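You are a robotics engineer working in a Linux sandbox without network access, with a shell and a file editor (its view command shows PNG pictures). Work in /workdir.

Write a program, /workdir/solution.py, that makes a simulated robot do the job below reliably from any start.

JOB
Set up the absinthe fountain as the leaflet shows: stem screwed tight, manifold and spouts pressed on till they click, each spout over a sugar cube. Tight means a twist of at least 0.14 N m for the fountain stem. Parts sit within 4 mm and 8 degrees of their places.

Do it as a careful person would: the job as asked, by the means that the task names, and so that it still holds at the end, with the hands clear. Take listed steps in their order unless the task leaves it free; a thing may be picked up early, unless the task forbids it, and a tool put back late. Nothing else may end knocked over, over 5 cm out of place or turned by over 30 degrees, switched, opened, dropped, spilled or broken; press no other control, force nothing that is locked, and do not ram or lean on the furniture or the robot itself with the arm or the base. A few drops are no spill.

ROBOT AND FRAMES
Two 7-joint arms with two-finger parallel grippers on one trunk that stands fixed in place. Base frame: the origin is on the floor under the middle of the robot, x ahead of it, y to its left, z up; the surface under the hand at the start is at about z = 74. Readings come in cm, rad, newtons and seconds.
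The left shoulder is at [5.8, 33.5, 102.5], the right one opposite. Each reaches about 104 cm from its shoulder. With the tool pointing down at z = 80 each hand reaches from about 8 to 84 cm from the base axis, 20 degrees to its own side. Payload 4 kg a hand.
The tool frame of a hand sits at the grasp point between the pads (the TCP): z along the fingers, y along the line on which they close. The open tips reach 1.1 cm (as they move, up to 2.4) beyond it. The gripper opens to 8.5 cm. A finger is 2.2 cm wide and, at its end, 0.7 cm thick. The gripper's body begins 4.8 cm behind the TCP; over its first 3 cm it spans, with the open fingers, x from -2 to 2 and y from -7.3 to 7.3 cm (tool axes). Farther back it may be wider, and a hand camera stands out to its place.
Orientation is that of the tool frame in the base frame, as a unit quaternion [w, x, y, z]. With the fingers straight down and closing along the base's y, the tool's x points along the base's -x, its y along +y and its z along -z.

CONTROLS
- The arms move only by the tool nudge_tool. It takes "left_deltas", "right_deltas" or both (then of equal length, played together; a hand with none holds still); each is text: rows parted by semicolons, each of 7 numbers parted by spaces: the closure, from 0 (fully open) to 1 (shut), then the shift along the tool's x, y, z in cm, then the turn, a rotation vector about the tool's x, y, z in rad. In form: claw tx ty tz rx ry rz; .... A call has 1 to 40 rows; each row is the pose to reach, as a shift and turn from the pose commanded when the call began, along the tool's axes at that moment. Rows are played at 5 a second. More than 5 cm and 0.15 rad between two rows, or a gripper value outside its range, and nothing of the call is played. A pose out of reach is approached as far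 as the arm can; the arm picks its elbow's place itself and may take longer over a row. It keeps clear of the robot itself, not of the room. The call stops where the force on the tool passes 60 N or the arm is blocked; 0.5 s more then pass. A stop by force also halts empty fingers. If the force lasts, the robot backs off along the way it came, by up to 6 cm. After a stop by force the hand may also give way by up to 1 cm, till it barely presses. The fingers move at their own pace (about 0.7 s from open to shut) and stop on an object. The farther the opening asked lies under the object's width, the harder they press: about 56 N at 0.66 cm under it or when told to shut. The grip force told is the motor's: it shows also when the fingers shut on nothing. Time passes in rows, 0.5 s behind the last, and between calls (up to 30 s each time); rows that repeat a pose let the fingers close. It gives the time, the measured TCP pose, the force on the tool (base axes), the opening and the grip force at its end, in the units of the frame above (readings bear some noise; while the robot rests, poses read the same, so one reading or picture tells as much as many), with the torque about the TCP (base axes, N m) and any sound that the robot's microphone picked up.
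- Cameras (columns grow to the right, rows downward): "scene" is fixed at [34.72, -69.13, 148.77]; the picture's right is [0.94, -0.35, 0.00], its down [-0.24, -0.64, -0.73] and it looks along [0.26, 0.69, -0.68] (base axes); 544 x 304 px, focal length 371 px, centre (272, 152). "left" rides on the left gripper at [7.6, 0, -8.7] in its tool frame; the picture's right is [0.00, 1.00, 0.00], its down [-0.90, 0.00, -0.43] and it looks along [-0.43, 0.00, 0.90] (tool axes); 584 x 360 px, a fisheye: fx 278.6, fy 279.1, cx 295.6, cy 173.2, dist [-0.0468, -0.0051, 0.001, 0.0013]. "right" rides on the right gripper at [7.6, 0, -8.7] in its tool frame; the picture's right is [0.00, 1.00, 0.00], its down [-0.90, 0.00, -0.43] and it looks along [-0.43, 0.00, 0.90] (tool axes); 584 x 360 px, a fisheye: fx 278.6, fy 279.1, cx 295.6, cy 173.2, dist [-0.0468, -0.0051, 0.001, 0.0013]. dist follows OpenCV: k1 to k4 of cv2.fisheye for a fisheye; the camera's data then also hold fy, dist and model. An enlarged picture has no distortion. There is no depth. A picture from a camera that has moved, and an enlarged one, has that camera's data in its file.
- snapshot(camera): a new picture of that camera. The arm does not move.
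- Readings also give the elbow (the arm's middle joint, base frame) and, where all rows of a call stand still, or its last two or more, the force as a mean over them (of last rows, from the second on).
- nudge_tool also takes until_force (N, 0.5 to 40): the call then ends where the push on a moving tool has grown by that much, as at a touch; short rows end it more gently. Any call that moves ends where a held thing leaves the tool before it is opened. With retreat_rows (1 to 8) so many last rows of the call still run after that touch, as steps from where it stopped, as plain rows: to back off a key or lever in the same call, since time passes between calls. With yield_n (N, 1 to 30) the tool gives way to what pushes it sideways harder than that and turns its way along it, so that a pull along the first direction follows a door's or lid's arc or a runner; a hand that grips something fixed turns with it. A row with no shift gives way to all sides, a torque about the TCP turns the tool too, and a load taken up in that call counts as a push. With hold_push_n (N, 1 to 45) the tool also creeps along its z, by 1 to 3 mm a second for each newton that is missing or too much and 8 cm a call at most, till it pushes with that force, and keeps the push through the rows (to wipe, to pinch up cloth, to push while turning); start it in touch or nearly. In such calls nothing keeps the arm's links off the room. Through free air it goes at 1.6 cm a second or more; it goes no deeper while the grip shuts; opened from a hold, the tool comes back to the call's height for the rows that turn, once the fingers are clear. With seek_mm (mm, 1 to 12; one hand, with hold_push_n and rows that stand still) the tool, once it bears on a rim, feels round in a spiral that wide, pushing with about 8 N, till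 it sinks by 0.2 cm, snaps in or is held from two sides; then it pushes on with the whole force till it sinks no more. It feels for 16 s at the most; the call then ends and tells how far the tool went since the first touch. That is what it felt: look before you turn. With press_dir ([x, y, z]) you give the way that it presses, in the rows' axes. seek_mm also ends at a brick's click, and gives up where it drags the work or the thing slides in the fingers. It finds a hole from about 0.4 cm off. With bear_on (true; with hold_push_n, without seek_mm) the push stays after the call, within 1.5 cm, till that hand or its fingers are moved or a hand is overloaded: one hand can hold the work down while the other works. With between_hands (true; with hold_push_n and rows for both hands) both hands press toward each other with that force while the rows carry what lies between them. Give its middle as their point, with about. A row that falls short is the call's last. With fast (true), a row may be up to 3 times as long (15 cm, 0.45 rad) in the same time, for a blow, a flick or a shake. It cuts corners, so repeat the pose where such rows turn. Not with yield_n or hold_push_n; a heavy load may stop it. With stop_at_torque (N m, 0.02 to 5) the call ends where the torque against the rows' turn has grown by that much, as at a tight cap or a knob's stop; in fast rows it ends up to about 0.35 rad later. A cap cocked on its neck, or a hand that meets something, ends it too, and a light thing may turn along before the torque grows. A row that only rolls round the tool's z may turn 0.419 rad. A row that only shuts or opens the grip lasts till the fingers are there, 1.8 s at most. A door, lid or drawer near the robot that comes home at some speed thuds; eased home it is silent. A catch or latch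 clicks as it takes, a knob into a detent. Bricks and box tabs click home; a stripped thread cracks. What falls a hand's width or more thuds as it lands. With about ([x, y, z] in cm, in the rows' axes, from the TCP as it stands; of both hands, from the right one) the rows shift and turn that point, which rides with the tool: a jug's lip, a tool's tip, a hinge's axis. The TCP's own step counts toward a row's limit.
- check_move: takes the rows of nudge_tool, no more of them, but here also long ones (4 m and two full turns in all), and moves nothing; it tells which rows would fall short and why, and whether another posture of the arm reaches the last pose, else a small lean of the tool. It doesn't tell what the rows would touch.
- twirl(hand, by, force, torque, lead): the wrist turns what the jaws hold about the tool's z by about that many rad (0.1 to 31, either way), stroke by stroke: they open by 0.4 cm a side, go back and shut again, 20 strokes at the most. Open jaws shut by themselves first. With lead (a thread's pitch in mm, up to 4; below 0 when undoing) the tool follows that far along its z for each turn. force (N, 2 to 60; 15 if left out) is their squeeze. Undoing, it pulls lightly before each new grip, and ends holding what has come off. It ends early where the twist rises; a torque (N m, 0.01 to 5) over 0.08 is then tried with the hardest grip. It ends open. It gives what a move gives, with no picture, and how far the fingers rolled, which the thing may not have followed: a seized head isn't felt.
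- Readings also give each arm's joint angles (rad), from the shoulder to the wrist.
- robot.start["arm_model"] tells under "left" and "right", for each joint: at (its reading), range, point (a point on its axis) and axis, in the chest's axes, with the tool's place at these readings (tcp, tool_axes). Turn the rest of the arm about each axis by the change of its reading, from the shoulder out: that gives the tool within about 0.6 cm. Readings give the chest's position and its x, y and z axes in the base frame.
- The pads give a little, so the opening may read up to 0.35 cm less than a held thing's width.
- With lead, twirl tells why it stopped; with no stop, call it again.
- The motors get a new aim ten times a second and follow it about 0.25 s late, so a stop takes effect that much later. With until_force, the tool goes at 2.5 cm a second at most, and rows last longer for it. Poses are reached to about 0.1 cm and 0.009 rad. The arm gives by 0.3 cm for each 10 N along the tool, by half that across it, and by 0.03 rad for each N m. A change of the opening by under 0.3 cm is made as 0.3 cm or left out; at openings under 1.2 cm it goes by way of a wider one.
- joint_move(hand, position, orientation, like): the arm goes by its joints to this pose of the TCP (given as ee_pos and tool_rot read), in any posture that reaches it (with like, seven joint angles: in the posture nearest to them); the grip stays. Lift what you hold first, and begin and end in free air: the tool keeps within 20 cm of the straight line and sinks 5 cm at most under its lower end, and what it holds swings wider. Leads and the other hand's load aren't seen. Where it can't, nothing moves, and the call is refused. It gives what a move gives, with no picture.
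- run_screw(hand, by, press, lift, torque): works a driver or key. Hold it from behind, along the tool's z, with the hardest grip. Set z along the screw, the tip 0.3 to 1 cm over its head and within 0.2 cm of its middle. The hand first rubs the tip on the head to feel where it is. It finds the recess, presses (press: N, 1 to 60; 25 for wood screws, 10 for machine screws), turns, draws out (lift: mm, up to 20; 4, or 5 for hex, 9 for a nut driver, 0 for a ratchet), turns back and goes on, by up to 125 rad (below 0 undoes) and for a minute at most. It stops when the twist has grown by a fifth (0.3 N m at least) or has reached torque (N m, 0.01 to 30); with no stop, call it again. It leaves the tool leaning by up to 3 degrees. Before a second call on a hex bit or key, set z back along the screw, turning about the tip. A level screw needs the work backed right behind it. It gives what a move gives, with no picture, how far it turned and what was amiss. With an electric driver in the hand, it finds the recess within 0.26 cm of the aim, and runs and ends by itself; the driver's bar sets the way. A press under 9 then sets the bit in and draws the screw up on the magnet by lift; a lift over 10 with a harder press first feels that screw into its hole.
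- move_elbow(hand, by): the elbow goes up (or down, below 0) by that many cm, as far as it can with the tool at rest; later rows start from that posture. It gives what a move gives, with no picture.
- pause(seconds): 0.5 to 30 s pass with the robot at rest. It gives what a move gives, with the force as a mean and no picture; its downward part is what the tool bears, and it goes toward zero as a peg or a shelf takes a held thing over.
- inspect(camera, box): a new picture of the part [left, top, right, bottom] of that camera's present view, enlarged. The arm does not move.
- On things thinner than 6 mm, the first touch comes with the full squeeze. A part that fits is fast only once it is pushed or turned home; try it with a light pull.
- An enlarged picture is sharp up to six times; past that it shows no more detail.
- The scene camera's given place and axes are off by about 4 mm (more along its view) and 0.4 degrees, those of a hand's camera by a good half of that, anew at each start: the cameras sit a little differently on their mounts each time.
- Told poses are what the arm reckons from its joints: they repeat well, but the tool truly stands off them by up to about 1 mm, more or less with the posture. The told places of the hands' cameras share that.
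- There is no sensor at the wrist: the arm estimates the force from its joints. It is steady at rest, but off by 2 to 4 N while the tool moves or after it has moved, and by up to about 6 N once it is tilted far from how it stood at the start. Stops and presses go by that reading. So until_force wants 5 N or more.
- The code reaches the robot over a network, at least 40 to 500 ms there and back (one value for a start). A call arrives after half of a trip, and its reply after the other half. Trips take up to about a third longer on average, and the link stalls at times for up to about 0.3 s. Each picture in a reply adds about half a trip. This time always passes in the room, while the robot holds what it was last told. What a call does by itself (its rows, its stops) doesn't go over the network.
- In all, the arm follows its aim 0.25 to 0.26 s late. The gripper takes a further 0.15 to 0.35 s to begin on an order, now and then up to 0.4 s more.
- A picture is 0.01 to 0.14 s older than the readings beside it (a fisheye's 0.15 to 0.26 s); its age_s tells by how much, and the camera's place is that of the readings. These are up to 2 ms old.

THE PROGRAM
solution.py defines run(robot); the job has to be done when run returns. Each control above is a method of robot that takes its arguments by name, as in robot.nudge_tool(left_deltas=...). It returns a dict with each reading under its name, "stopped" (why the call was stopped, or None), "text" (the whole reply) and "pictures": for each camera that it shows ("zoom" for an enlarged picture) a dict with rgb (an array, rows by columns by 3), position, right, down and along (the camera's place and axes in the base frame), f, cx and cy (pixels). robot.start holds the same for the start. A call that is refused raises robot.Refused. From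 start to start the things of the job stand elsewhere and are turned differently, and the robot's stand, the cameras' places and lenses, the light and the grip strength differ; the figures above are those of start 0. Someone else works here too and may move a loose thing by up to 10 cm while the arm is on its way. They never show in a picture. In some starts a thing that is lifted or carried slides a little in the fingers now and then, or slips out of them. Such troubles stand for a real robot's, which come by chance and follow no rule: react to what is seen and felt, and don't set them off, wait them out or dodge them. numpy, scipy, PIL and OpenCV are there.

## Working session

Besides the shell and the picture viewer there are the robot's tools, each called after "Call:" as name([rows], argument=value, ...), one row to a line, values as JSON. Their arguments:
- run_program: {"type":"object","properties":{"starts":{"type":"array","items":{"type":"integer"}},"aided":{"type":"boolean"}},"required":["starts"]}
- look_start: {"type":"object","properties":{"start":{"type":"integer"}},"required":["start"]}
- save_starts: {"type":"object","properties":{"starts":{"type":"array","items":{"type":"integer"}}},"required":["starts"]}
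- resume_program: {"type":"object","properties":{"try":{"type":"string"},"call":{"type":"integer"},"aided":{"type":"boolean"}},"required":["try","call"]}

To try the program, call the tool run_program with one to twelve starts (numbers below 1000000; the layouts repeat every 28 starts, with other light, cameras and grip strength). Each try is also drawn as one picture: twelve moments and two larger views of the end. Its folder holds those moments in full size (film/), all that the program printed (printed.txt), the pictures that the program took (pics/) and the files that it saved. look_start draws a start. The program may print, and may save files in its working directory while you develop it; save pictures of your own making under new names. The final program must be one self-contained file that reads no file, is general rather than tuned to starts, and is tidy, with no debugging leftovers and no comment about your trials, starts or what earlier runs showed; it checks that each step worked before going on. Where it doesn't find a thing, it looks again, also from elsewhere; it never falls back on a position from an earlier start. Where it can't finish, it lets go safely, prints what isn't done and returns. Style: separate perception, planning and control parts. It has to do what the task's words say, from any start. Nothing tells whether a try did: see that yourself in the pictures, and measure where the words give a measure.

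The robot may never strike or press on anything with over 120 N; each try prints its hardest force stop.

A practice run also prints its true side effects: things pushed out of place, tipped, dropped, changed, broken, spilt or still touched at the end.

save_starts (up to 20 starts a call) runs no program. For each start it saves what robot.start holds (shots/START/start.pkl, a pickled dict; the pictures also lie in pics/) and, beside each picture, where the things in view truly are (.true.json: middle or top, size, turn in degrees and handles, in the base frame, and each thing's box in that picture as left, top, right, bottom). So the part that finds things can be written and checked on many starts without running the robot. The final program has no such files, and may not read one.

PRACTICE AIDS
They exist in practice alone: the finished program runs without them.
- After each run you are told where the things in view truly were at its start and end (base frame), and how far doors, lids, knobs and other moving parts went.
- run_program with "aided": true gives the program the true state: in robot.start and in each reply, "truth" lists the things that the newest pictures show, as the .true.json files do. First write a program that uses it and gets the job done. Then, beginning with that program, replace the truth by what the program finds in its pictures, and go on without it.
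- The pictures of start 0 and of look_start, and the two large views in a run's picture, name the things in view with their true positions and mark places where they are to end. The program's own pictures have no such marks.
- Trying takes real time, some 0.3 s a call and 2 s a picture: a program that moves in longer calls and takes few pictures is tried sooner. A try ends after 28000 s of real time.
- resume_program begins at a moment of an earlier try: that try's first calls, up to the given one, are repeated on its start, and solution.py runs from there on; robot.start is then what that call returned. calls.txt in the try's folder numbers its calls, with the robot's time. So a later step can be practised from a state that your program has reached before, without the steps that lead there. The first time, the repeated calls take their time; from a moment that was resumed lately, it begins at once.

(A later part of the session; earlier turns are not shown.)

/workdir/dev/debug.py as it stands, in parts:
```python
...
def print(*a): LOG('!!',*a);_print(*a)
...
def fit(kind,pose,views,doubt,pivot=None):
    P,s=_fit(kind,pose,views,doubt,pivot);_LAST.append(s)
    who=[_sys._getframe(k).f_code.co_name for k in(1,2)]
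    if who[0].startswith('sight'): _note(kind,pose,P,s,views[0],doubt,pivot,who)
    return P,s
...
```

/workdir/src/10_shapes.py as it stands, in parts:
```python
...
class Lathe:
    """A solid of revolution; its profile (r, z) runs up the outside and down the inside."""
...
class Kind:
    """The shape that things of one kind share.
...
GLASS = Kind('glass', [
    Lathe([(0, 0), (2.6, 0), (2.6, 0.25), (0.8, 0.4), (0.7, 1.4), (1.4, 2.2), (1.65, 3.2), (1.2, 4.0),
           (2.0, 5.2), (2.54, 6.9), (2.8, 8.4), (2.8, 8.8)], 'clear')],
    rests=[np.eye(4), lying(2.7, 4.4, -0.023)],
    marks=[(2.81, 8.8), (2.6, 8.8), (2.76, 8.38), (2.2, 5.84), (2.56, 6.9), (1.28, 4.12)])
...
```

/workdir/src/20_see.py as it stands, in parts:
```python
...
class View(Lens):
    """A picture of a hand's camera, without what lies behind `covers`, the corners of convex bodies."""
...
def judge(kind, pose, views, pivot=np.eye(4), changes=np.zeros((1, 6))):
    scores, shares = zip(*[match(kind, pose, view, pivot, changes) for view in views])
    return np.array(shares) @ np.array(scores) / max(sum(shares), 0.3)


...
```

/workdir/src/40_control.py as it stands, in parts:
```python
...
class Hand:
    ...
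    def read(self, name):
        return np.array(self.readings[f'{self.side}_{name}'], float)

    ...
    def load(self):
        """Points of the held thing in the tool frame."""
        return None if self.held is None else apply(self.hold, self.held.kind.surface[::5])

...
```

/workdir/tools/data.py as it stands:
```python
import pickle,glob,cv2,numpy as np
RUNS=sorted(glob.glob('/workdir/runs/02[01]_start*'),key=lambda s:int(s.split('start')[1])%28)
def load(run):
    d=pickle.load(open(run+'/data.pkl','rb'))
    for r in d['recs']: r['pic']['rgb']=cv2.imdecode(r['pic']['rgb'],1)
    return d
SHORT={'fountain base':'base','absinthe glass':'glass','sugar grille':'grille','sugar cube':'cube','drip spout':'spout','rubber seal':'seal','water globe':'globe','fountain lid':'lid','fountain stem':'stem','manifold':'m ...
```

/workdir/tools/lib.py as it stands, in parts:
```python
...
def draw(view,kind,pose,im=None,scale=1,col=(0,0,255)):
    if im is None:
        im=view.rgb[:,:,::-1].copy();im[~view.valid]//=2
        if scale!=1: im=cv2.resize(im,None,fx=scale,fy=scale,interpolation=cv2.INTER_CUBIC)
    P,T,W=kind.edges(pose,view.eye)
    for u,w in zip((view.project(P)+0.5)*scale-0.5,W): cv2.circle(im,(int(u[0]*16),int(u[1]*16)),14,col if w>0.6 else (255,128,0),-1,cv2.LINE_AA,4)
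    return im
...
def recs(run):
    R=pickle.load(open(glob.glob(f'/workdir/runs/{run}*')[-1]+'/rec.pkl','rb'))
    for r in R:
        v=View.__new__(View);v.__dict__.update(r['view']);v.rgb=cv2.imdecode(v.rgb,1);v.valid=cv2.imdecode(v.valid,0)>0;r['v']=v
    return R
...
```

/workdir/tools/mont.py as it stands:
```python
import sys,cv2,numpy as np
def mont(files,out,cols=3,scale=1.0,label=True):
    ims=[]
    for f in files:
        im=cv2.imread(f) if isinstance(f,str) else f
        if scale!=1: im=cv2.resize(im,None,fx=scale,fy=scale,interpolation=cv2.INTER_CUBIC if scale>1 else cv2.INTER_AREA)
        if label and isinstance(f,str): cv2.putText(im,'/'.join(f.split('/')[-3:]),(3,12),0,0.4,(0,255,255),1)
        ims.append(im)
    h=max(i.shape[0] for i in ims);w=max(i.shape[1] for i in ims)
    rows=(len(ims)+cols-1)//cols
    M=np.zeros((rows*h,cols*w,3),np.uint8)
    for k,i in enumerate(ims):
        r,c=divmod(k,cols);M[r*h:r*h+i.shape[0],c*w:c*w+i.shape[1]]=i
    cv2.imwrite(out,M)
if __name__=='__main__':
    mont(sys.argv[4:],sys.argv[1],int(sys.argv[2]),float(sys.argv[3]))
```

```bash
cd /workdir && cat src/50_job.py; cat dev/debug.py; cat dev/top.py
```

```text
# ------------------------------------------------------------------ the job

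@dataclass(eq=False)
class Seat:
    """Where a part belongs: at `place` on the part of the seat `support`.

    Put on lightly it stands `proud` above that; put on off centre by more than `play`, `rim` above it.
    The seat's `thing` is `firm` once it needs no more pressing, `seen` if it was seen to sit,
    and `done` once there is no more to do about it.
    """
    kind: Kind
    support: 'Seat'
    place: np.ndarray
    rim: float
    proud: float = 0.0
    play: float = 0.1
    thing: Thing = None
    firm: bool = False
    seen: bool = False
    done: bool = False

    @property
    def goal(self):
        """The part's pose: on its support as that was last seen, and square with the base."""
        if self.support is None:
            return self.thing.pose
        pose = self.support.goal @ self.place
        pose[:3, 3] = apply(self.support.thing.pose, self.place[:3, 3])
        return pose

    @property
    def fast(self):
        """Whether the part would not come off again without pulling the fountain along."""
        return self.firm and self.kind in (STEM, *PRESS_LIMITS)

    def holds(self, pose):
        """Whether a part seen at this pose sits in the seat."""
        off = inverse(self.goal) @ pose
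        x, y, z = apply(off, self.kind.middle) - self.kind.middle
        return (np.hypot(x, y) < (0.28 if self.kind is CUBE else 0.55) and abs(z) < min(0.4, self.rim / 2)
                and tilt_of(off) < 0.09 and (self.kind is CUBE or abs(yaw_of(off)) < 0.12))


def leaflet_steps(base):
    """The seats in the order in which the leaflet fills them."""
    stem = Seat(STEM, base, shift(z=1.8), 1.2, 0.4)
    glasses = [Seat(GLASS, base, shift(side * RING_OFFSET, 0, 1.2), 0.6) for side in (1, -1)]
    grilles = [Seat(GRILLE, glass, shift(z=8.1), 0.7) for glass in glasses]
    cubes = [Seat(CUBE, grille, shift(z=0.75), 0.9) for grille in grilles]
    manifold = Seat(MANIFOLD, stem, shift(z=11.05), 1.35, 0.15)
    socket = shift(SOCKET_OFFSET, 0, SOCKET_TOP + 0.05)
    spouts = [Seat(SPOUT, manifold, turn(z=yaw) @ socket, 1.45, 0.2, 0.07) for yaw in (0, np.pi)]
    seal = Seat(SEAL, manifold, shift(z=2.55), 2.45, 1.55, 0.055)
    globe = Seat(GLOBE, seal, shift(z=1.25), 1.75)
    lid = Seat(LID, globe, shift(z=10.2), 0.8)
    return [stem, *glasses, *grilles, *cubes, manifold, *spouts, seal, globe, lid]


SEARCH_SPIRAL = [0.6 * np.sqrt(k) * np.array([np.cos(2.4 * k), np.sin(2.4 * k)]) for k in range(40)]
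TIGHTENING_TORQUE, THREAD_LEAD = 0.25, 1.25
PRESS_LIMITS = {MANIFOLD: 56, SPOUT: 45, SEAL: 34}
PUSH_LIMITS = {SPOUT: 26, SEAL: 19}
MOST_SETBACKS = 10


class Job:
    def __init__(self, robot):
        readings = dict(robot.start)
        self.hands = [Hand(robot, side, readings) for side in ('left', 'right')]
        self.by_arm = {hand.arm: hand for hand in self.hands}
        self.place = Workplace(self.hands)
        self.base = Seat(BASE, None, np.eye(4), 0)
        self.seats = leaflet_steps(self.base)
        self.misgivings = Counter()

    # Moving parts about

    def close_in(self, hand, thing, grasp):
        tool = thing.pose @ grasp.pose
        hand.move(tool @ shift(z=-0.6 * BACK))
        if not hand.approach(tool):
            raise Lost(thing, f'the {hand.side} hand met something on its way to the {thing.kind.name}')

    def pick(self, hand, thing, stance):
        thing.pose, grasp = stance.pose, stance.grasp
        hand.grip(grasp.opening)
        self.place.go(hand, stance.tool @ shift(z=-BACK))
        thing.pose = self.place.sight_loose(hand, thing)
        if np.linalg.norm(thing.pose[2, :3] - stance.pose[2, :3]) > 0.15:
            raise Trouble(f'the {thing.kind.name} lies otherwise than it seemed')
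        self.close_in(hand, thing, grasp)
        self.place.sight_between_fingers(hand, thing)
        hand.take(thing, grasp)
        self.place.sight_between_fingers(hand, thing)
        hand.hold = inverse(hand.pose) @ thing.pose
        hand.move(lifted(hand.aim, RISE), step=1.5)

    def put_down(self, hand, stance):
        """Sets the held thing down on the table."""
        self.place.go(hand, lifted(hand.tool_for(stance.pose), RISE))
        self.place.sight_held(hand)
        tool = hand.tool_for(stance.pose)
        if hand.approach(lifted(tool, 0.8)):
            hand.touch_down(lifted(tool, -0.15))
        hand.held.pose = stance.pose
        hand.release()
        hand.back_off()

    def hand_over(self, give, take):
        giver, taker = self.by_arm[give.arm], self.by_arm[take.arm]
        thing = giver.held
        self.place.go(giver, giver.tool_for(give.pose))
        self.place.sight_held(giver)
        giver.move(giver.tool_for(give.pose))
        taker.grip(take.grasp.opening)
        taker.travel(take.tool @ shift(z=-BACK), self.place.space(taker))
        offered = Thing(thing.kind, thing.pose @ inverse(give.pose) @ take.pose)
        offered.pose = self.place.sight_offered(taker, offered)
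        self.close_in(taker, offered, take.grasp)
        taker.take(offered, take.grasp)
        taker.held = thing
        giver.release()
        giver.back_off()
        self.place.sight_held(taker)
        self.place.park(giver)
        return taker

    def bring(self, seat):
        """Gets a part into a hand that can fit it; returns the hand and its stance at the seat."""
        thing = min(self.place.loose(seat.kind), key=lambda thing: distance(thing.pose, seat.goal), default=None)
        if thing is None:
            self.place.take_stock()
            raise Trouble(f'a {seat.kind.name} had to be looked for again')
        for _ in range(3):
            transfer = plan_transfer(list(self.by_arm), thing, seat.goal, self.place.space(without=thing), self.misgivings)
            self.misgivings.update({(stance.arm, stance.grasp) for stance in (transfer.pick, transfer.place)})
            hand = self.by_arm[transfer.pick.arm]
            self.pick(hand, thing, transfer.pick)
            if transfer.meeting:
                hand = self.hand_over(*transfer.meeting)
            if transfer.final:
                return hand, transfer.place
            self.put_down(hand, transfer.place)
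        raise Trouble(f'the {thing.kind.name} does not get to its place')

    # Fitting

    def move_base(self, pose):
        """Takes it that the base, with all that is on it, stands at `pose`."""
        change, self.base.thing.pose = pose @ inverse(self.base.thing.pose), pose
        for seat in self.seats:
            if seat.thing:
                seat.thing.pose = seat.goal if seat.seen else change @ seat.thing.pose

    def sight_support(self, hand, seat, tool):
        """Looks past the held part at what it is to be put on."""
        place, base, support, point = self.place, self.base.thing, seat.support.thing, seat.goal[:3, 3]
        place.go(hand, plan_lookout(hand.arm, tool, point, place.space(hand), hand.gap, hand.load()))
        if seat.kind in (STEM, MANIFOLD):
            pose = place.sight(hand, base, [0.35, 0.35, 0, 0, 0, 0.02])
            self.move_base(pose if support is base else base.pose @ turn(z=yaw_of(pose) - yaw_of(base.pose)))
        if support is base:
            self.move_base(place.sight(hand, base, [0.25, 0.25, 0, 0, 0, 0], point, 6.5))
        else:
            support.pose = place.sight(hand, support, resting_doubt(support, 0.25), support.top, 5.5)

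    def push_in(self, hand, seat, tool, highest_touch):
        """Tells whether the held part has found its seat, and pushes it on if it fits tightly."""
        entered = height_over(hand.pose, tool) < (seat.proud + seat.rim) / 2
        if seat.kind is SEAL and (entered or hand.pose[2, 3] < highest_touch - 0.24):
            # Rubber hardly sinks in by itself; pushed while on the rim, it turns and leads the tool aside.
            hand.press(PUSH_LIMITS[SEAL], 0.2)
            deep = hand.pose[2, 3] < max(highest_touch, tool[2, 3] + seat.rim) - 0.7
            return deep and self.place.sight_held(hand, wary=True) and tilt_of(hand.held.pose) < 0.12
        if entered and seat.kind is SPOUT:
            hand.press(PUSH_LIMITS[SPOUT])
        return entered

    def insert(self, hand, seat, spin):
        """Lowers the held part into its seat, and tells how high it stands; off the rim it tries again close by."""
        hand.move(lifted(hand.tool_for(seat.goal @ spin), RISE))
        hand.clicked, touches = False, []
        for offset in SEARCH_SPIRAL:
            if not self.place.sight_held(hand, wary=bool(touches)):
                raise Trouble(f'the {seat.kind.name} has turned between the fingers')
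            tool = shift(*seat.play * offset) @ hand.tool_for(seat.goal @ spin)
            if not hand.approach(lifted(tool, seat.rim + 0.6)):
                raise Trouble(f'something is in the way of the {seat.kind.name}')
            hand.touch_down(lifted(tool, -0.2))
            if height_over(hand.pose, tool) > seat.rim + 0.3:
                hand.touch_down(lifted(tool, -0.2))
            touches.append(hand.pose[2, 3])
            if self.push_in(hand, seat, tool, max(touches[-4:])):
                return max(0, height_over(hand.pose, tool))
            hand.withdraw(lifted(tool, seat.rim + 0.6))
        raise Trouble(f'the {seat.kind.name} does not go into its place')

    def screw(self, hand, seat, tool):
        """Turns the stem down its thread till it is tight."""
        hand.move(lifted(tool, seat.proud), step=0.5)
        for _ in range(3):
            if hand.twirl(TIGHTENING_TORQUE, THREAD_LEAD):
                return True
        return False

    def put_on(self, seat):
        hand, stance = self.bring(seat)
        thing, spin = hand.held, inverse(seat.goal) @ stance.pose
        self.sight_support(hand, seat, stance.tool)
        height = self.insert(hand, seat, spin)
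        hand.release()
        thing.pose = lifted(seat.goal, height)
        if seat.kind is STEM and not self.screw(hand, seat, seat.goal @ spin @ stance.grasp.pose):
            raise Trouble('the stem does not get tight')
        thing.fitted, seat.thing, seat.firm = True, thing, hand.clicked or seat.kind not in PRESS_LIMITS
        if seat.firm:
            thing.pose = seat.goal
        hand.back_off()

    def press_home(self, seat):
        """Presses a part home with the fingertips."""
        thing = seat.thing
        options = stances(itertools.product(self.by_arm, TOUCHES[seat.kind]), seat.kind, thing.pose,
                          self.place.space(without=thing))
        if not options:
            raise Trouble(f'no hand can press on the {seat.kind.name}')
        hold, stance = min(options.items(), key=lambda option: option[1].cost + self.misgivings[option[0]]
                           + 0.02 * distance(self.by_arm[option[1].arm].pose, option[1].tool))
        self.misgivings[hold] += 1
        hand = self.by_arm[stance.arm]
        hand.grip(stance.grasp.opening)
        self.place.go(hand, lifted(stance.tool, RISE))
        x, y, _ = (self.place.sight(hand, thing, [0.2, 0.2, 0.15, 0, 0, 0]) - thing.pose)[:3, 3]
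        hand.move(shift(x, y, 1.0) @ stance.tool)
        hand.clicked = False
        hand.press(PRESS_LIMITS[seat.kind])
        height = max(0, height_over(thing.pose, seat.goal) + height_over(hand.pose, stance.tool))
        seat.firm = hand.clicked or seat.kind is SEAL and height < 0.35
        thing.pose = lifted(seat.goal, 0 if seat.firm else height)
        hand.withdraw(lifted(hand.aim, RISE))

    def vacate(self, seat):
        """Takes it that a seat's part, and all that stood on it, is loose again."""
        for above in self.seats:
            if above.support is seat and above.thing:
                above.thing.missed = True
                self.vacate(above)
        seat.thing.fitted = seat.firm = seat.seen = seat.done = False
        seat.thing = None

    def look_over(self, seat):
        """Notes whether a part is seen to sit in its place; returns the pose it was last seen in, if any."""
        pose, seat.seen = None, False
        for pose in self.place.sightings(seat.thing, seat.support.thing if seat.kind is CUBE else None):
            seat.seen = seat.holds(pose)
            if seat.seen:
                break
        return pose

    def verify(self, seat):
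        """Makes sure by sight that a part sits in its place; if not, it counts as loose again unless it is fast."""
        thing, pose = seat.thing, self.look_over(seat)
        if seat.seen or seat.fast:
            return
        if pose is None:
            raise Lost(thing, f'the {thing.kind.name} does not show in its place')
        self.vacate(seat)
        thing.pose = pose
        raise Trouble(f'the {thing.kind.name} does not sit as it should')

    def fill(self, seat):
        if seat.thing is None:
            self.put_on(seat)
        for _ in range(3):
            if not seat.firm:
                self.press_home(seat)
        self.verify(seat)
        seat.done = True
        self.misgivings.clear()

    # Getting ready, at the start and after a setback

    def get_clear(self, hand):
        """Takes a hand away from what it is close to."""
        if self.place.space(hand).clearance(hand.balls()) < 2.5:
            hand.withdraw(lifted(hand.aim, RISE) if hand.held else hand.aim @ shift(z=-BACK))

    def set_aside(self, hand):
        self.put_down(hand, plan_setting_aside(hand.arm, hand.grasp, hand.held.kind, self.place.space()))

    def find_fountain(self):
        """Looks again for the base, and for the parts on it that were missed."""
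        base = self.base.thing
        loose = [thing for thing in self.place.things if not thing.fitted and not thing.missed]
        found = next((thing for overview in self.place.overviews(base.middle)
                      for thing in overview.identify({BASE: 1}, loose)), None)
        if found is None:
            raise Trouble('the base is not to be found')
        self.move_base(max(poses_alike(BASE, found.pose), key=lambda pose: pose[:3, 0] @ base.pose[:3, 0]))
        base.missed = False
        for seat in self.seats:
            if seat.thing and seat.thing.missed:
                if next(self.place.sightings(seat.thing), None) is None:
                    self.vacate(seat)
                else:
                    seat.thing.missed = False

    def get_ready(self, afresh):
        """Sees to it that the hands are clear and empty, all things are known and the cameras are calibrated."""
        place = self.place
        for hand in sorted(self.hands, key=lambda hand: hand.held is not None):
            self.get_clear(hand)
            if hand.held is None:
                hand.grip(FULL_GAP)
        if afresh:
            place.doubt_loose_parts()
        if any(thing.missed and thing.fitted for thing in place.things):
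            self.find_fountain()
        missed = [thing for thing in place.things if thing.missed]
        place.things = [thing for thing in place.things if not thing.missed]
        if missed or self.base.thing is None:
            place.take_stock(missed[0].middle if len(missed) == 1 else None)
        for hand in self.hands:
            if hand.held:
                self.set_aside(hand)
        if self.base.thing is None:
            if not place.loose(BASE):
                raise Trouble('the base is not to be found')
            self.base.thing = place.loose(BASE)[0]
            self.base.thing.fitted = True
        for hand in self.hands:
            if not hand.calibrated:
                place.calibrate(hand, self.misgivings)

    # The whole

    def work(self):
        """Fills the seats that are open, and at last looks whether each spout is over its cube."""
        for seat in self.seats:
            if not seat.done:
                self.fill(seat)
        for seat in self.seats:
            if seat.kind in (CUBE, SPOUT):
                self.look_over(seat)

    def finish(self):
        for hand in sorted(self.hands, key=lambda hand: hand.held is not None):
            with contextlib.suppress(Trouble):
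                self.get_clear(hand)
                if hand.held:
                    self.set_aside(hand)
                self.place.park(hand)
        for seat in self.seats:
            if not seat.done:
                print(f'Not done: a {seat.kind.name} is not in its place.')
            elif not seat.firm:
                print(f'Not done: a {seat.kind.name} is on but did not go home.')
            elif not seat.seen:
                print(f'Not sure: a {seat.kind.name} is on but was not seen to sit in its place.')

    def run(self):
        setbacks, in_a_row = Counter(), 0
        try:
            while in_a_row < MOST_SETBACKS:
                try:
                    self.get_ready(afresh=in_a_row % 4 == 3)
                    self.work()
                    break
                except Trouble as trouble:
                    print(f'Setback: {trouble}.')
                    step = sum(seat.done for seat in self.seats)
                    in_a_row = setbacks[step] = setbacks[step] + 1
        finally:
            self.finish()


def run(robot):
    Job(robot).run()

# ---- dev only: logging
import time as _time, pickle as _pickle, traceback as _tb, sys as _sys
np.set_printoptions(precision=2,suppress=True,linewidth=200)
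def LOG(*a):
    with open('log.txt','a') as f: f.write(' '.join(map(str,a))+'\n')
_print=print
def print(*a): LOG('!!',*a);_print(*a)
_call=Hand.call
_N=[0];_TRUTH=[[]];_REC=[]
_f=lambda v,n=2:' '.join(f'{x:.{n}f}' for x in v)
def _logged(s,control,**kw):
    _N[0]+=1;got=[]
    class R:
        Refused=s.robot.Refused
        def __getattr__(_,n):
            def g(**k): r=getattr(real,n)(**k);got.append(r);return r
            return g
    real=s.robot;s.robot=R()
    try: return _call(s,control,**kw)
    except Trouble as e:
        LOG('#'+str(_N[0]),s.side[0],control,'TROUBLE',e);raise
    finally:
        s.robot=real
        if got:
            r=got[0]
            if control in('snapshot','inspect'):
                _TRUTH[0]=r.get('truth') or []
                if r.get('heard'): LOG(f"#{_N[0]} {control} heard: {r['heard']}")
            else:
                extra=[l for l in r['text'].split('\n') if not l.startswith(('t:','left_','right_','chest','left joints','right joints'))]
                extra=[l.replace("the force on the tool changed by as much as was asked; the commanded pose now lies on the row's line, as far along as the tool got","UNTIL")[:330] for l in extra]
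                o=' '.join(f'{k}={v}' for k,v in kw.items() if k not in('hand','position','orientation','like') and 'deltas' not in k)
                LOG(f"#{_N[0]} {r.get('t')} {s.side[0]} {control[:5]} {o} p={_f(s.pose[:3,3])} F={_f(s.force,1)} g={s.gap}/{s.read('gripper_force')} {' | '.join(extra)}")
Hand.call=_logged
_LONG={'base':'fountain base','glass':'absinthe glass','grille':'sugar grille','cube':'sugar cube','spout':'drip spout','seal':'rubber seal','globe':'water globe','lid':'fountain lid','stem':'fountain stem','manifold':'manifold'}
_BOX={'base':(0,0,1.5),'glass':(0,0,4.4),'grille':(0,0,.85),'cube':(0,0,.8),'spout':(3.125,0,.475),'seal':(0,0,1.5),'globe':(0,0,5.5),'lid':(0,0,2.05),'stem':(0,0,6.2),'manifold':(0,0,2.5)}
def _vs(kind,pose):
    c=apply(pose,_BOX[kind.name]);ts=[t for t in _TRUTH[0] if t['name']==_LONG[kind.name]]
    o=f'c={_f(c)} tilt={np.degrees(tilt_of(pose)):.1f} yaw={np.degrees(yaw_of(pose)):.1f}'
    if ts:
        t=min(ts,key=lambda t:np.linalg.norm(c-t['centre']));o+=f" | TRUE d={_f(c-t['centre'])} tilt={t['tilt']} yaw={t['yaw']} z={t['foot_top_z']}"
    return o
def _note(kind,pose,P,s,v,doubt,pivot,who,extra=''):
    LOG(f"#{_N[0]}    {who[1]}/{who[0]} {kind.name} s={s:.2f} (was {judge(kind,pose,[v])[0]:.2f}{extra}) moved {_f(apply(P,kind.middle)-apply(pose,kind.middle))} {np.degrees(np.linalg.norm(rotation_vector(P@inverse(pose)))):.1f}deg",_vs(kind,P))
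    im=v.rgb[:,:,::-1].copy();im[~v.valid]//=2
    for u in v.project(kind.edges(P,v.eye)[0]): cv2.circle(im,(int(u[0]*16),int(u[1]*16)),14,(0,0,255),-1,cv2.LINE_AA,4)
    cv2.putText(im,f'{_N[0]} {who[1]} {s:.2f}',(4,24),0,0.8,(0,255,255),2);cv2.imwrite(f'v{_N[0]:04d}.jpg',im)
    _REC.append(dict(n=_N[0],who=who,kind=kind.name,pose=pose,P=P,s=s,doubt=doubt,pivot=pivot,truth=[t for t in _TRUTH[0] if t['name']==_LONG[kind.name]],
        view={k:(cv2.imencode('.png',np.uint8(x))[1] if k in('rgb','valid') else x) for k,x in v.__dict__.items() if k not in('edges','colours')}))
_fit=fit;_LAST=[]
def fit(kind,pose,views,doubt,pivot=None):
    P,s=_fit(kind,pose,views,doubt,pivot);_LAST.append(s)
    who=[_sys._getframe(k).f_code.co_name for k in(1,2)]
    if who[0].startswith('sight'): _note(kind,pose,P,s,views[0],doubt,pivot,who)
    return P,s
_fs=fit_sparingly
def fit_sparingly(kind,pose,views,doubts,pivot,*m):
    _LAST.clear();P,s=_fs(kind,pose,views,doubts,pivot,*m)
    _note(kind,pose,P,s,views[0],doubts,pivot,[_sys._getframe(k).f_code.co_name for k in(1,2)],' '+'/'.join(f'{x:.2f}' for x in _LAST))
    return P,s
_pt=plan_transfer
def plan_transfer(arms,thing,*a,**k):
    T=_pt(arms,thing,*a,**k);nm=lambda st:'LR'[int(st.arm.shoulder[1]<0)]+f'{st.cost:.1f} w{st.grasp.width} tilt {180-np.degrees(tilt_of(st.tool)):.0f}'
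    LOG('== plan',thing.kind.name,_f(thing.middle,1),nm(T.pick),'meet' if T.meeting else '>',nm(T.place),'final' if T.final else 'relay',_f(T.place.pose[:3,3],1));return T
_id=Overview.identify
def _identify(s,wanted,known):
    r=_id(s,wanted,known)
    if wanted: LOG('== found',len(r),'of',sum(wanted.values()),[(t.kind.name,_f(t.middle,1),round(np.degrees(tilt_of(t.pose)))) for t in r])
    return r
Overview.identify=_identify
_run=run
def run(robot):
    t=_time.time()
    try: _run(robot)
    except Exception: LOG(_tb.format_exc());_print(_tb.format_exc()[-600:])
    LOG('== real',round(_time.time()-t),'calls',_N[0]);_pickle.dump(_REC,open('rec.pkl','wb'))

def _topple(self,thing,rest):
    kind=thing.kind;place=self.place;arms=list(self.by_arm);space=place.space(without=thing)
    for spot in free_poses(kind,rest,place.space())[:12]:
        try: T=plan_transfer(arms,Thing(kind,spot),thing.pose,space,Counter())
        except Trouble: continue
        if T.meeting or T.final and kind is not SEAL: break
    hand=self.by_arm[T.place.arm];self.pick(hand,thing,T.place)
    if T.meeting: hand=self.hand_over(T.meeting[1],T.meeting[0])
    self.put_down(hand,T.pick);thing.missed=True
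class _Spot:
    def __init__(s,kind,goal): s.kind,s.goal=kind,goal
def _test(self):
    self.get_ready(False);place=self.place
    cases=[(SEAL,1),(GLASS,1),(MANIFOLD,1),(SEAL,1)] if place.things[1].middle[0]>51 else [(SEAL,2),(MANIFOLD,5),(GLASS,1)]
    for j,(kind,k) in enumerate(cases):
        if j==3: GRASPS[SEAL][:]=[g for i,g in enumerate(GRASPS[SEAL]) if i not in(1,2)]
        try:
            thing=place.loose(kind)[0];others=place.loose(kind)[1:];goal=thing.pose.copy()
            LOG('== TOPPLE',kind.name,k);_topple(self,thing,kind.rests[k]);LOG('== TOPPLED',_f(thing.middle))
        except Trouble as e: print('topple',kind.name,k,e)
        for o in others: o.kind=copy.copy(o.kind)
        for n in range(4):
            try:
                STOCK[kind]-=len(others)
                try: self.get_ready(False)
                finally: STOCK[kind]+=len(others)
                hand,st=self.bring(_Spot(kind,goal));thing=hand.held;self.put_down(hand,st)
                thing.upset=True;P=place.sight_loose(hand,thing);print(kind.name,k,'back, tilt',round(np.degrees(tilt_of(P))),'off',round(distance(P,goal),2));break
            except Trouble as e: print(kind.name,k,e)
        for o in others: o.kind=kind
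        self.misgivings.clear()
    thing=place.loose(GLOBE)[0];rest=lying(4.75,5.5,-0.3 if place.things[1].middle[0]>51 else 0.1)
    holds=list(itertools.product(self.by_arm,GRASPS[GLOBE]));space=place.space(without=thing);picks=stances(holds,GLOBE,thing.pose,space)
    st=next(st for spot in free_poses(GLOBE,rest,space) for st in stances(picks,GLOBE,spot,space).values())
    hand=self.by_arm[st.arm];self.pick(hand,thing,picks[st.arm,st.grasp]);self.put_down(hand,st)
    for k in range(3):
        place.look_down(hand,thing.middle,22);hand.call('pause',seconds=8);place.close_up(hand,thing,thing.middle,12);print([t for t in _TRUTH[0] if 'globe' in t['name']])
Job.run=_test
```

```bash
cd /workdir && cat tools/lib.py; cat tmp/id.py; cat tools/sub.py; cat tools/v.sh; ls runs | tail -20
```

```text
import sys,time;sys.path[:0]=['/workdir/tools']
from data import *
from mont import mont
for _f in ('00_head','10_shapes','20_see','30_plan','35_grasps'): exec(compile(open(f'/workdir/src/{_f}.py').read(),f'/workdir/src/{_f}.py','exec'))
np.set_printoptions(precision=2,suppress=True,linewidth=200)
KINDS={k.name:k for k in (BASE,STEM,GLASS,GRILLE,CUBE,MANIFOLD,SPOUT,SEAL,GLOBE,LID,BLOCK,LEAFLET)}
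def true_pose(t):
    k=KINDS[SHORT[t['name']]];z=76 if k is CUBE else TABLE
    return k,shift(*t['centre'][:2],z)@turn(z=np.radians(t['yaw']))@k.rests[0]
def view_of(r,err=np.eye(4)): return View(r['pic'],r['tool'],err,apply(r['tool'],finger_shells(r['gap'])))
def draw(view,kind,pose,im=None,scale=1,col=(0,0,255)):
    if im is None:
        im=view.rgb[:,:,::-1].copy();im[~view.valid]//=2
        if scale!=1: im=cv2.resize(im,None,fx=scale,fy=scale,interpolation=cv2.INTER_CUBIC)
    P,T,W=kind.edges(pose,view.eye)
    for u,w in zip((view.project(P)+0.5)*scale-0.5,W): cv2.circle(im,(int(u[0]*16),int(u[1]*16)),14,col if w>0.6 else (255,128,0),-1,cv2.LINE_AA,4)
    return im
def doubt_of(k,s=0.35,a=0.08): return [s,s,0,0,0,a if k.period or abs(k.rests[0][2,2])<0.9 else 0]
def fits(name):
    for o in pickle.load(open('/workdir/tmp/fits.pkl','rb')):
        if o['kind']==name:
            o['r']['pic']['rgb']=cv2.imdecode(o['r']['pic']['rgb'],1);o['v']=view_of(o['r'],o['E']);yield o
def recs(run):
    R=pickle.load(open(glob.glob(f'/workdir/runs/{run}*')[-1]+'/rec.pkl','rb'))
    for r in R:
        v=View.__new__(View);v.__dict__.update(r['view']);v.rgb=cv2.imdecode(v.rgb,1);v.valid=cv2.imdecode(v.valid,0)>0;r['v']=v
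    return R
def remask(v,gap):
    pic=dict(f=v.focal[0],cx=v.centre[0],cy=v.centre[1],rgb=v.rgb,right=v.pose[:3,0],down=v.pose[:3,1],along=v.pose[:3,2],position=v.pose[:3,3])
    return View(pic,v.tool,np.eye(4),apply(v.tool,finger_shells(gap)))
exec(open('/workdir/tools/lib.py').read())
import json,re,os
from PIL import Image
STOCK = {LEAFLET: 1, BASE: 1, BLOCK: 1, SEAL: 1, SPOUT: 2, GLOBE: 1, GLASS: 2, STEM: 1, MANIFOLD: 1, GRILLE: 2, LID: 1, CUBE: 2}
def survey(run,n=12):
    vs=[]
    for f in sorted(glob.glob(f'/workdir/runs/{run}/pics/*_left.json')+glob.glob(f'/workdir/runs/{run}/pics/*_right.json'),key=os.path.basename):
        if os.path.basename(f).startswith('000'): continue
        p=json.load(open(f));p['rgb']=np.array(Image.open(f[:-4]+'png').convert('RGB'))
        tool=told_pose(p)@inverse(CAMERA_MOUNT);vs.append(View(p,tool,np.eye(4),apply(tool,finger_shells(8.5))))
    return Overview(vs[:n],np.array([26.0,-50.0]),np.array([102.0,72.0]),False)
if __name__=='__main__':
  for run in sys.argv[1:]:
    t0=time.time();o=survey(run);things=[];S=[]
    oo=Overview.options
    def rec(s,*a): r=oo(s,*a);S.extend(r);return r
    Overview.options=rec
    for kinds in ([LEAFLET],[BASE],[BLOCK],STOCK):
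        w={k:c-sum(t.kind is k for t in things) for k,c in STOCK.items() if k in kinds};w={k:c for k,c in w.items() if c}
        things+=o.identify(w,things)
    Overview.options=oo
    sc={id(t):s for s,t in S}
    print(run,len(things),f'{time.time()-t0:.0f}s',' '.join(f"{t.kind.name[:5]}{sc[id(t)]:.2f}"+''.join(f'/{u.kind.name[:3]}{s:.2f}' for s,u in sorted([(s,u) for s,u in S if u is not t and u.kind is not t.kind and u.meets(t) and s>sc[id(t)]-0.12],key=lambda e:-e[0])[:1]) for t in things).replace('0.','.'))
    if run.endswith('36'): print([(t.kind.name,t.middle.round(0).tolist()[:2]) for t in things if t.kind in(GLASS,GLOBE)])
def sub(f,a,b):
    f='/workdir/src/'+f+'.py';s=open(f).read();assert s.count(a)==1,(f,a,s.count(a));open(f,'w').write(s.replace(a,b))
def between(f,a,b,new):
    f='/workdir/src/'+f+'.py';s=open(f).read();assert s.count(a)==1,(f,a,s.count(a));i=s.index(a);j=s.index(b,i) if b else len(s);open(f,'w').write(s[:i]+new+s[j:])
#!/bin/bash
# v.sh RUN scale cols n1 n2 ...
R=$(ls -d /workdir/runs/$1|tail -1); S=$2; C=$3; shift 3; python3 - "$R" $S $C "$@" <<'P'
import sys;sys.path[:0]=['/workdir/tools']
from mont import *
mont([f'{sys.argv[1]}/v{int(n):04d}.jpg' for n in sys.argv[4:]],'/workdir/tmp/m.png',int(sys.argv[3]),float(sys.argv[2]),False)
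P
028_start2
029_start2
030_start2
031_start2
032_start0
032_start3
032_start32
032_start7
033_start29
033_start3
033_start30
033_start33
033_start34
033_start36
034_start57
034_start62
035_start57
035_start62
036_start57
036_start62
```

```bash
cd /workdir && cat > tmp/g1.py <<'E'
exec(open('/workdir/tools/lib.py').read())
ims=[]
for run in ('036_start57','036_start62','035_start57','035_start62'):
    for r in recs(run):
        if r['kind']=='glass' and abs(r['pose'][2,2])<0.5 and r['who'][0]=='sight_loose':
            print(run,r['n'],r['s'],r['who'],r['P'][:3,3],r['P'][2,2])
            if len(ims)<4 and r['n'] in (175,190) or (run.endswith('62') and len(ims)<3): ims.append(r['v'].rgb[:,:,::-1].copy());ims.append(draw(r['v'],GLASS,r['P']))
cv2.imwrite('/workdir/tmp/m.png',np.vstack([np.hstack(ims[:2]),np.hstack(ims[2:4])]))
E
python3 tmp/g1.py
```

```text
Traceback (most recent call last):
  File "/workdir/tmp/g1.py", line 8, in <module>
    cv2.imwrite('/workdir/tmp/m.png',np.vstack([np.hstack(ims[:2]),np.hstack(ims[2:4])]))
                                                ~~~~~~~~~^^^^^^^^^
ValueError: need at least one array to concatenate
```

View /workdir/tmp/m.png

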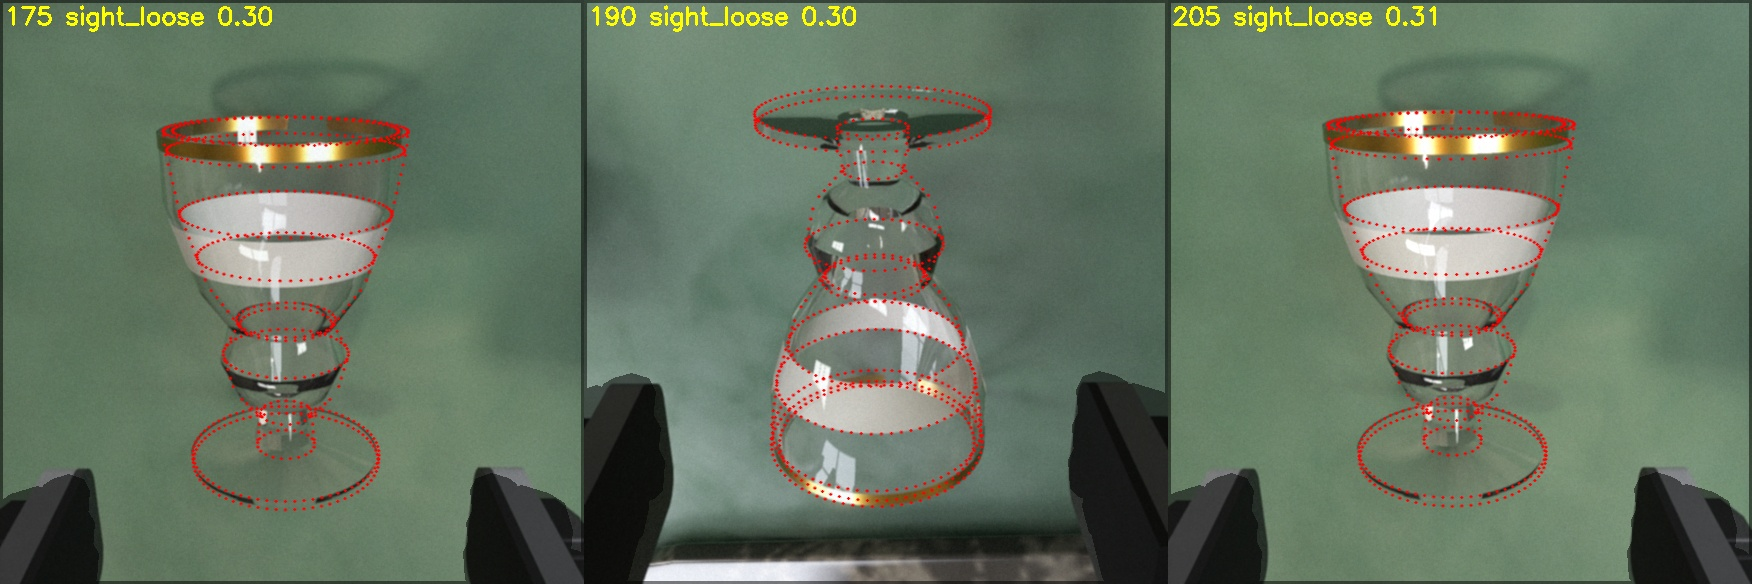

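```bash
cd /workdir && cat > tmp/g1.py <<'E'
exec(open('/workdir/tools/lib.py').read())
from collections import Counter
out=[]
for run in ('036_start57','036_start62','035_start57','035_start62','033_start3','033_start29','033_start30','033_start33','033_start34'):
    R=pickle.load(open(f'/workdir/runs/{run}/rec.pkl','rb'))
    c=Counter()
    for r in R:
        if r['kind']=='glass':
            ly=abs(r['pose'][2,2])<0.5
            c[r['who'],] if 0 else None
            c[(r['who'][0],r['who'][1],ly)]+=1;r['run']=run;r['ly']=ly;out.append(r)
    print(run,dict(c))
pickle.dump(out,open('/workdir/tmp/glassrecs.pkl','wb'))
E
python3 tmp/g1.py
```

```text
036_start57 {('sight', 'sight_loose', np.False_): 1, ('sight_between_fingers', 'pick', np.False_): 2, ('sight_held', 'hand_over', np.False_): 2, ('sight_offered', 'hand_over', np.False_): 1, ('sight_held', 'put_down', np.True_): 1, ('<genexpr>', 'sight_loose', np.True_): 4}
036_start62 {('sight', 'sight_loose', np.False_): 1, ('sight_between_fingers', 'pick', np.False_): 2, ('sight_held', 'hand_over', np.False_): 4, ('sight_offered', 'hand_over', np.False_): 2, ('sight_held', 'put_down', np.True_): 1, ('<genexpr>', 'sight_loose', np.True_): 1, ('sight_between_fingers', 'pick', np.True_): 2, ('sight_held', 'put_down', np.False_): 1, ('<genexpr>', 'sight_loose', np.False_): 1}
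035_start57 {('sight', 'sight_loose', np.False_): 2, ('sight_between_fingers', 'pick', np.False_): 4, ('sight_held', 'hand_over', np.False_): 1, ('sight_offered', 'hand_over', np.False_): 1, ('sight_held', 'put_down', np.False_): 2, ('<genexpr>', 'sight_loose', np.False_): 1}
035_start62 {}
033_start3 {('sight', 'pick', np.False_): 2, ('sight_between_fingers', 'pick', np.False_): 4, ('sight_held', 'insert', np.False_): 2, ('sightings', 'look_over', np.False_): 2, ('sight', 'sight_support', np.False_): 2}
033_start29 {('sight', 'pick', np.False_): 3, ('sight_between_fingers', 'pick', np.False_): 5, ('sight_held', 'insert', np.False_): 2, ('sightings', 'look_over', np.False_): 2, ('sight', 'sight_support', np.False_): 2}
033_start30 {('sight', 'pick', np.False_): 2, ('sight_between_fingers', 'pick', np.False_): 4, ('sight_held', 'insert', np.False_): 2, ('sightings', 'look_over', np.False_): 2, ('sight', 'sight_support', np.False_): 2}
033_start33 {('sight', 'pick', np.False_): 2, ('sight_between_fingers', 'pick', np.False_): 4, ('sight_held', 'insert', np.False_): 2, ('sightings', 'look_over', np.False_): 2, ('sight', 'sight_support', np.False_): 2}
033_start34 {('sight', 'pick', np.False_): 2, ('sight_between_fingers', 'pick', np.False_): 4, ('sight_held', 'insert', np.False_): 2, ('sightings', 'look_over', np.False_): 2, ('sight', 'sight_support', np.False_): 2}
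```

```bash
cd /workdir && cat > tmp/g2.py <<'E'
exec(open('/workdir/tools/lib.py').read())
R=pickle.load(open('/workdir/tmp/glassrecs.pkl','rb'))
for r in R:
    v=View.__new__(View);v.__dict__.update(r['view']);v.rgb=cv2.imdecode(v.rgb,1);v.valid=cv2.imdecode(v.valid,0)>0;r['v']=v
def grp(r): return 'ly' if r['ly'] and r['who'][0] in('<genexpr>',) else 'side' if r['who'][0] in('sight_held',) and r['run'].startswith(('035','036')) else 'up' if r['who'][0] in('sight','sightings') else None
G={}
for r in R: G.setdefault(grp(r),[]).append(r)
G.pop(None);G['up']=G['up'][::4];G['side']=G['side'][::2]
print({k:len(v) for k,v in G.items()})
def make(p,marks,smooth=True):
    prof=[(0,0),(2.6,0),(2.6,0.25),(0.8,0.4)]+p
    return Kind('glass',[Lathe(prof,'clear')],rests=GLASS.rests,marks=marks)
def ev(k,refit=False):
    o={}
    for g,rs in G.items():
        ss=[]
        for r in rs:
            if refit: r['P'],s=fit(k,r['P'],[r['v']],[0.1,0.1,0.08,0.02,0.02,0.02 if g!='up' else 0] if g!='up' else [.1,.1,0,0,0,0])
            else: s=judge(k,r['P'],[r['v']])[0]
            ss.append(s)
        o[g]=np.round(ss,2)
    return o
print(ev(GLASS,True))
p=[(0.7,1.4),(1.4,2.2),(1.65,3.2),(1.2,4.0),(2.0,5.0),(2.4,5.84),(2.62,6.9),(2.76,8.4),(2.8,8.8)]
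for marks in ([(2.81,8.8),(2.6,8.8),(2.76,8.38),(2.2,5.84),(2.56,6.9),(1.28,4.12)],[(2.81,8.8),(2.6,8.8),(2.76,8.38),(2.38,5.84),(2.62,6.9),(1.28,4.12)]):
    print(ev(make(p,marks),True))
marks=np.array(marks)
def tot(m): return sum(v.mean() for v in ev(make(p,[tuple(x) for x in m])).values())
best=tot(marks)
for it in range(2):
  for i in range(len(marks)):
    for j in (0,1):
        for d in (0.04,-0.04):
            while True:
                m=marks.copy();m[i,j]+=d;t=tot(m)
                if t>best+1e-4: best,marks=t,m
                else: break
  print(marks.tolist(),ev(make(p,[tuple(x) for x in marks]),True));best=tot(marks)
E
time python3 tmp/g2.py
```

```text
{'up': 9, 'side': 6, 'ly': 5}
{'up': array([0.69, 0.68, 0.73, 0.6 , 0.66, 0.74, 0.75, 0.76, 0.73]), 'side': array([0.62, 0.4 , 0.42, 0.4 , 0.63, 0.66]), 'ly': array([0.33, 0.32, 0.33, 0.32, 0.37])}
{'up': array([0.69, 0.67, 0.72, 0.6 , 0.65, 0.74, 0.75, 0.77, 0.73]), 'side': array([0.63, 0.39, 0.42, 0.41, 0.62, 0.66]), 'ly': array([0.34, 0.32, 0.34, 0.32, 0.38])}
{'up': array([0.58, 0.54, 0.54, 0.54, 0.47, 0.62, 0.62, 0.6 , 0.61]), 'side': array([0.52, 0.36, 0.4 , 0.4 , 0.51, 0.53]), 'ly': array([0.35, 0.32, 0.36, 0.31, 0.39])}
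[[2.81, 8.8], [2.6, 8.8], [2.76, 8.459999999999999], [2.38, 5.8], [2.58, 6.86], [1.28, 4.16]] {'up': array([0.61, 0.59, 0.64, 0.57, 0.56, 0.66, 0.64, 0.67, 0.66]), 'side': array([0.56, 0.49, 0.52, 0.52, 0.57, 0.59]), 'ly': array([0.48, 0.33, 0.48, 0.32, 0.54])}
[[2.81, 8.8], [2.6, 8.8], [2.76, 8.459999999999999], [2.38, 5.76], [2.58, 6.86], [1.28, 4.12]] {'up': array([0.61, 0.59, 0.64, 0.57, 0.56, 0.66, 0.64, 0.67, 0.66]), 'side': array([0.56, 0.51, 0.55, 0.54, 0.57, 0.59]), 'ly': array([0.48, 0.33, 0.48, 0.32, 0.57])}
real	0m25.462s
user	0m45.797s
sys	0m0.208s
```

```bash
cd /workdir && grep -n "== found\|!!\|== TOPPLE" runs/036_start57/log.txt | cut -c1-220 | head -50; ls runs/036_start57/pics | grep json | sed -n '60,140p' | tr '\n' ' '
```

```text
21:== found 1 of 1 [('leaflet', '85.0 4.9 87.2', 0)]
22:== found 1 of 1 [('base', '54.3 7.0 75.3', 0)]
23:== found 1 of 1 [('block', '69.3 -11.0 75.0', 0)]
24:== found 13 of 13 [('seal', '40.0 -8.4 75.5', 0), ('spout', '79.9 -25.1 74.8', 90), ('spout', '38.2 -36.3 74.8', 90), ('globe', '62.4 -42.8 79.4', 0), ('glass', '68.8 43.4 78.3', 0), ('glass', '36.9 18.6 78.3', 0), ('
43:== TOPPLE seal 1
70:!! topple seal 1 the seal slipped out of the left hand
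83:== found 1 of 1 [('seal', '39.1 -4.4 76.2', 79)]
104:!! seal 1 back, tilt 0 off 0.15
105:== TOPPLE glass 1
142:== TOPPLED 39.90 4.00 76.69
151:== found 1 of 1 [('glass', '39.9 4.1 76.7', 89)]
156:!! glass 1 the glass is not where it was
165:== found 1 of 1 [('glass', '39.8 4.1 76.7', 89)]
170:!! glass 1 the glass is not where it was
179:== found 1 of 1 [('glass', '39.7 4.1 76.7', 89)]
184:!! glass 1 the glass is not where it was
193:== found 1 of 1 [('glass', '39.7 4.0 76.7', 89)]
198:!! glass 1 the glass is not where it was
199:== TOPPLE manifold 1
216:== TOPPLED 36.00 -19.98 76.35
236:== found 1 of 2 [('manifold', '92.9 22.4 76.5', 0)]
251:== found 1 of 1 [('glass', '77.1 -11.4 76.7', 89)]
252:!! manifold 1 no hand gets at the manifold
255:!! manifold 1 no hand gets at the manifold
258:!! manifold 1 no hand gets at the manifold
261:!! manifold 1 no hand gets at the manifold
262:== TOPPLE seal 1
289:!! topple seal 1 the seal slipped out of the left hand
302:== found 1 of 1 [('seal', '62.0 -20.1 76.2', 79)]
341:!! seal 1 the seal is not where it was
350:== found 0 of 1 []
355:== found 0 of 1 []
373:== found 1 of 1 [('seal', '51.5 -9.8 76.2', 79)]
378:!! seal 1 the seal lies otherwise than it seemed
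393:!! seal 1 the right fingers did not close on the seal
403:== found 1 of 1 [('seal', '51.7 -9.9 76.2', 79)]
414:!! seal 1 the left fingers did not close on the seal
436:!! [{'name': 'water globe', 'centre': [37.7, -0.4, 78.6], 'size': [9.4, 9.4, 11.0], 'yaw': -135.0, 'tilt': 51, 'foot_top_z': [70.1, 87.2]}]
439:!! [{'name': 'water globe', 'centre': [37.7, -0.4, 78.6], 'size': [9.4, 9.4, 11.0], 'yaw': -135.0, 'tilt': 51, 'foot_top_z': [70.1, 87.2]}]
442:!! [{'name': 'water globe', 'centre': [37.7, -0.4, 78.6], 'size': [9.4, 9.4, 11.0], 'yaw': -135.0, 'tilt': 51, 'foot_top_z': [70.1, 87.2]}]
215_left.json 217_left.json 221_right.json 224_zoom.json 230_left.json 232_left.json 234_left.json 237_right.json 241_zoom.json 246_left.json 248_left.json 251_left.json 254_right.json 258_zoom.json 261_zoom.json 264_zoom.json 266_zoom.json 270_zoom.json 279_left.json 282_left.json 284_left.json 286_left.json 288_left.json 290_left.json 292_left.json 294_left.json 296_left.json 300_right.json 302_right.json 304_right.json 306_right.json 308_right.json 310_right.json 314_left.json 316_left.json 318_left.json 320_left.json 322_left.json 324_left.json 327_right.json 329_right.json 331_right.json 334_right.json 336_right.json 338_right.json 347_zoom.json 350_zoom.json 352_zoom.json 355_zoom.json 363_zoom.json 369_zoom.json 379_right.json 381_right.json 383_right.json 385_right.json 391_zoom.json 394_zoom.json 396_zoom.json 400_zoom.json 404_zoom.json 411_zoom.json 418_zoom.json 423_zoom.json 427_right.json 431_left.json 434_right.json 436_right.json 438_right.json 440_right.json 442_right.json 444_right.json 447_left.json 449_left.json 452_left.json 454_left.json 456_left.json 458_left.json 460_left.json 462_left.json 464_left.json 467_right.json 
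```

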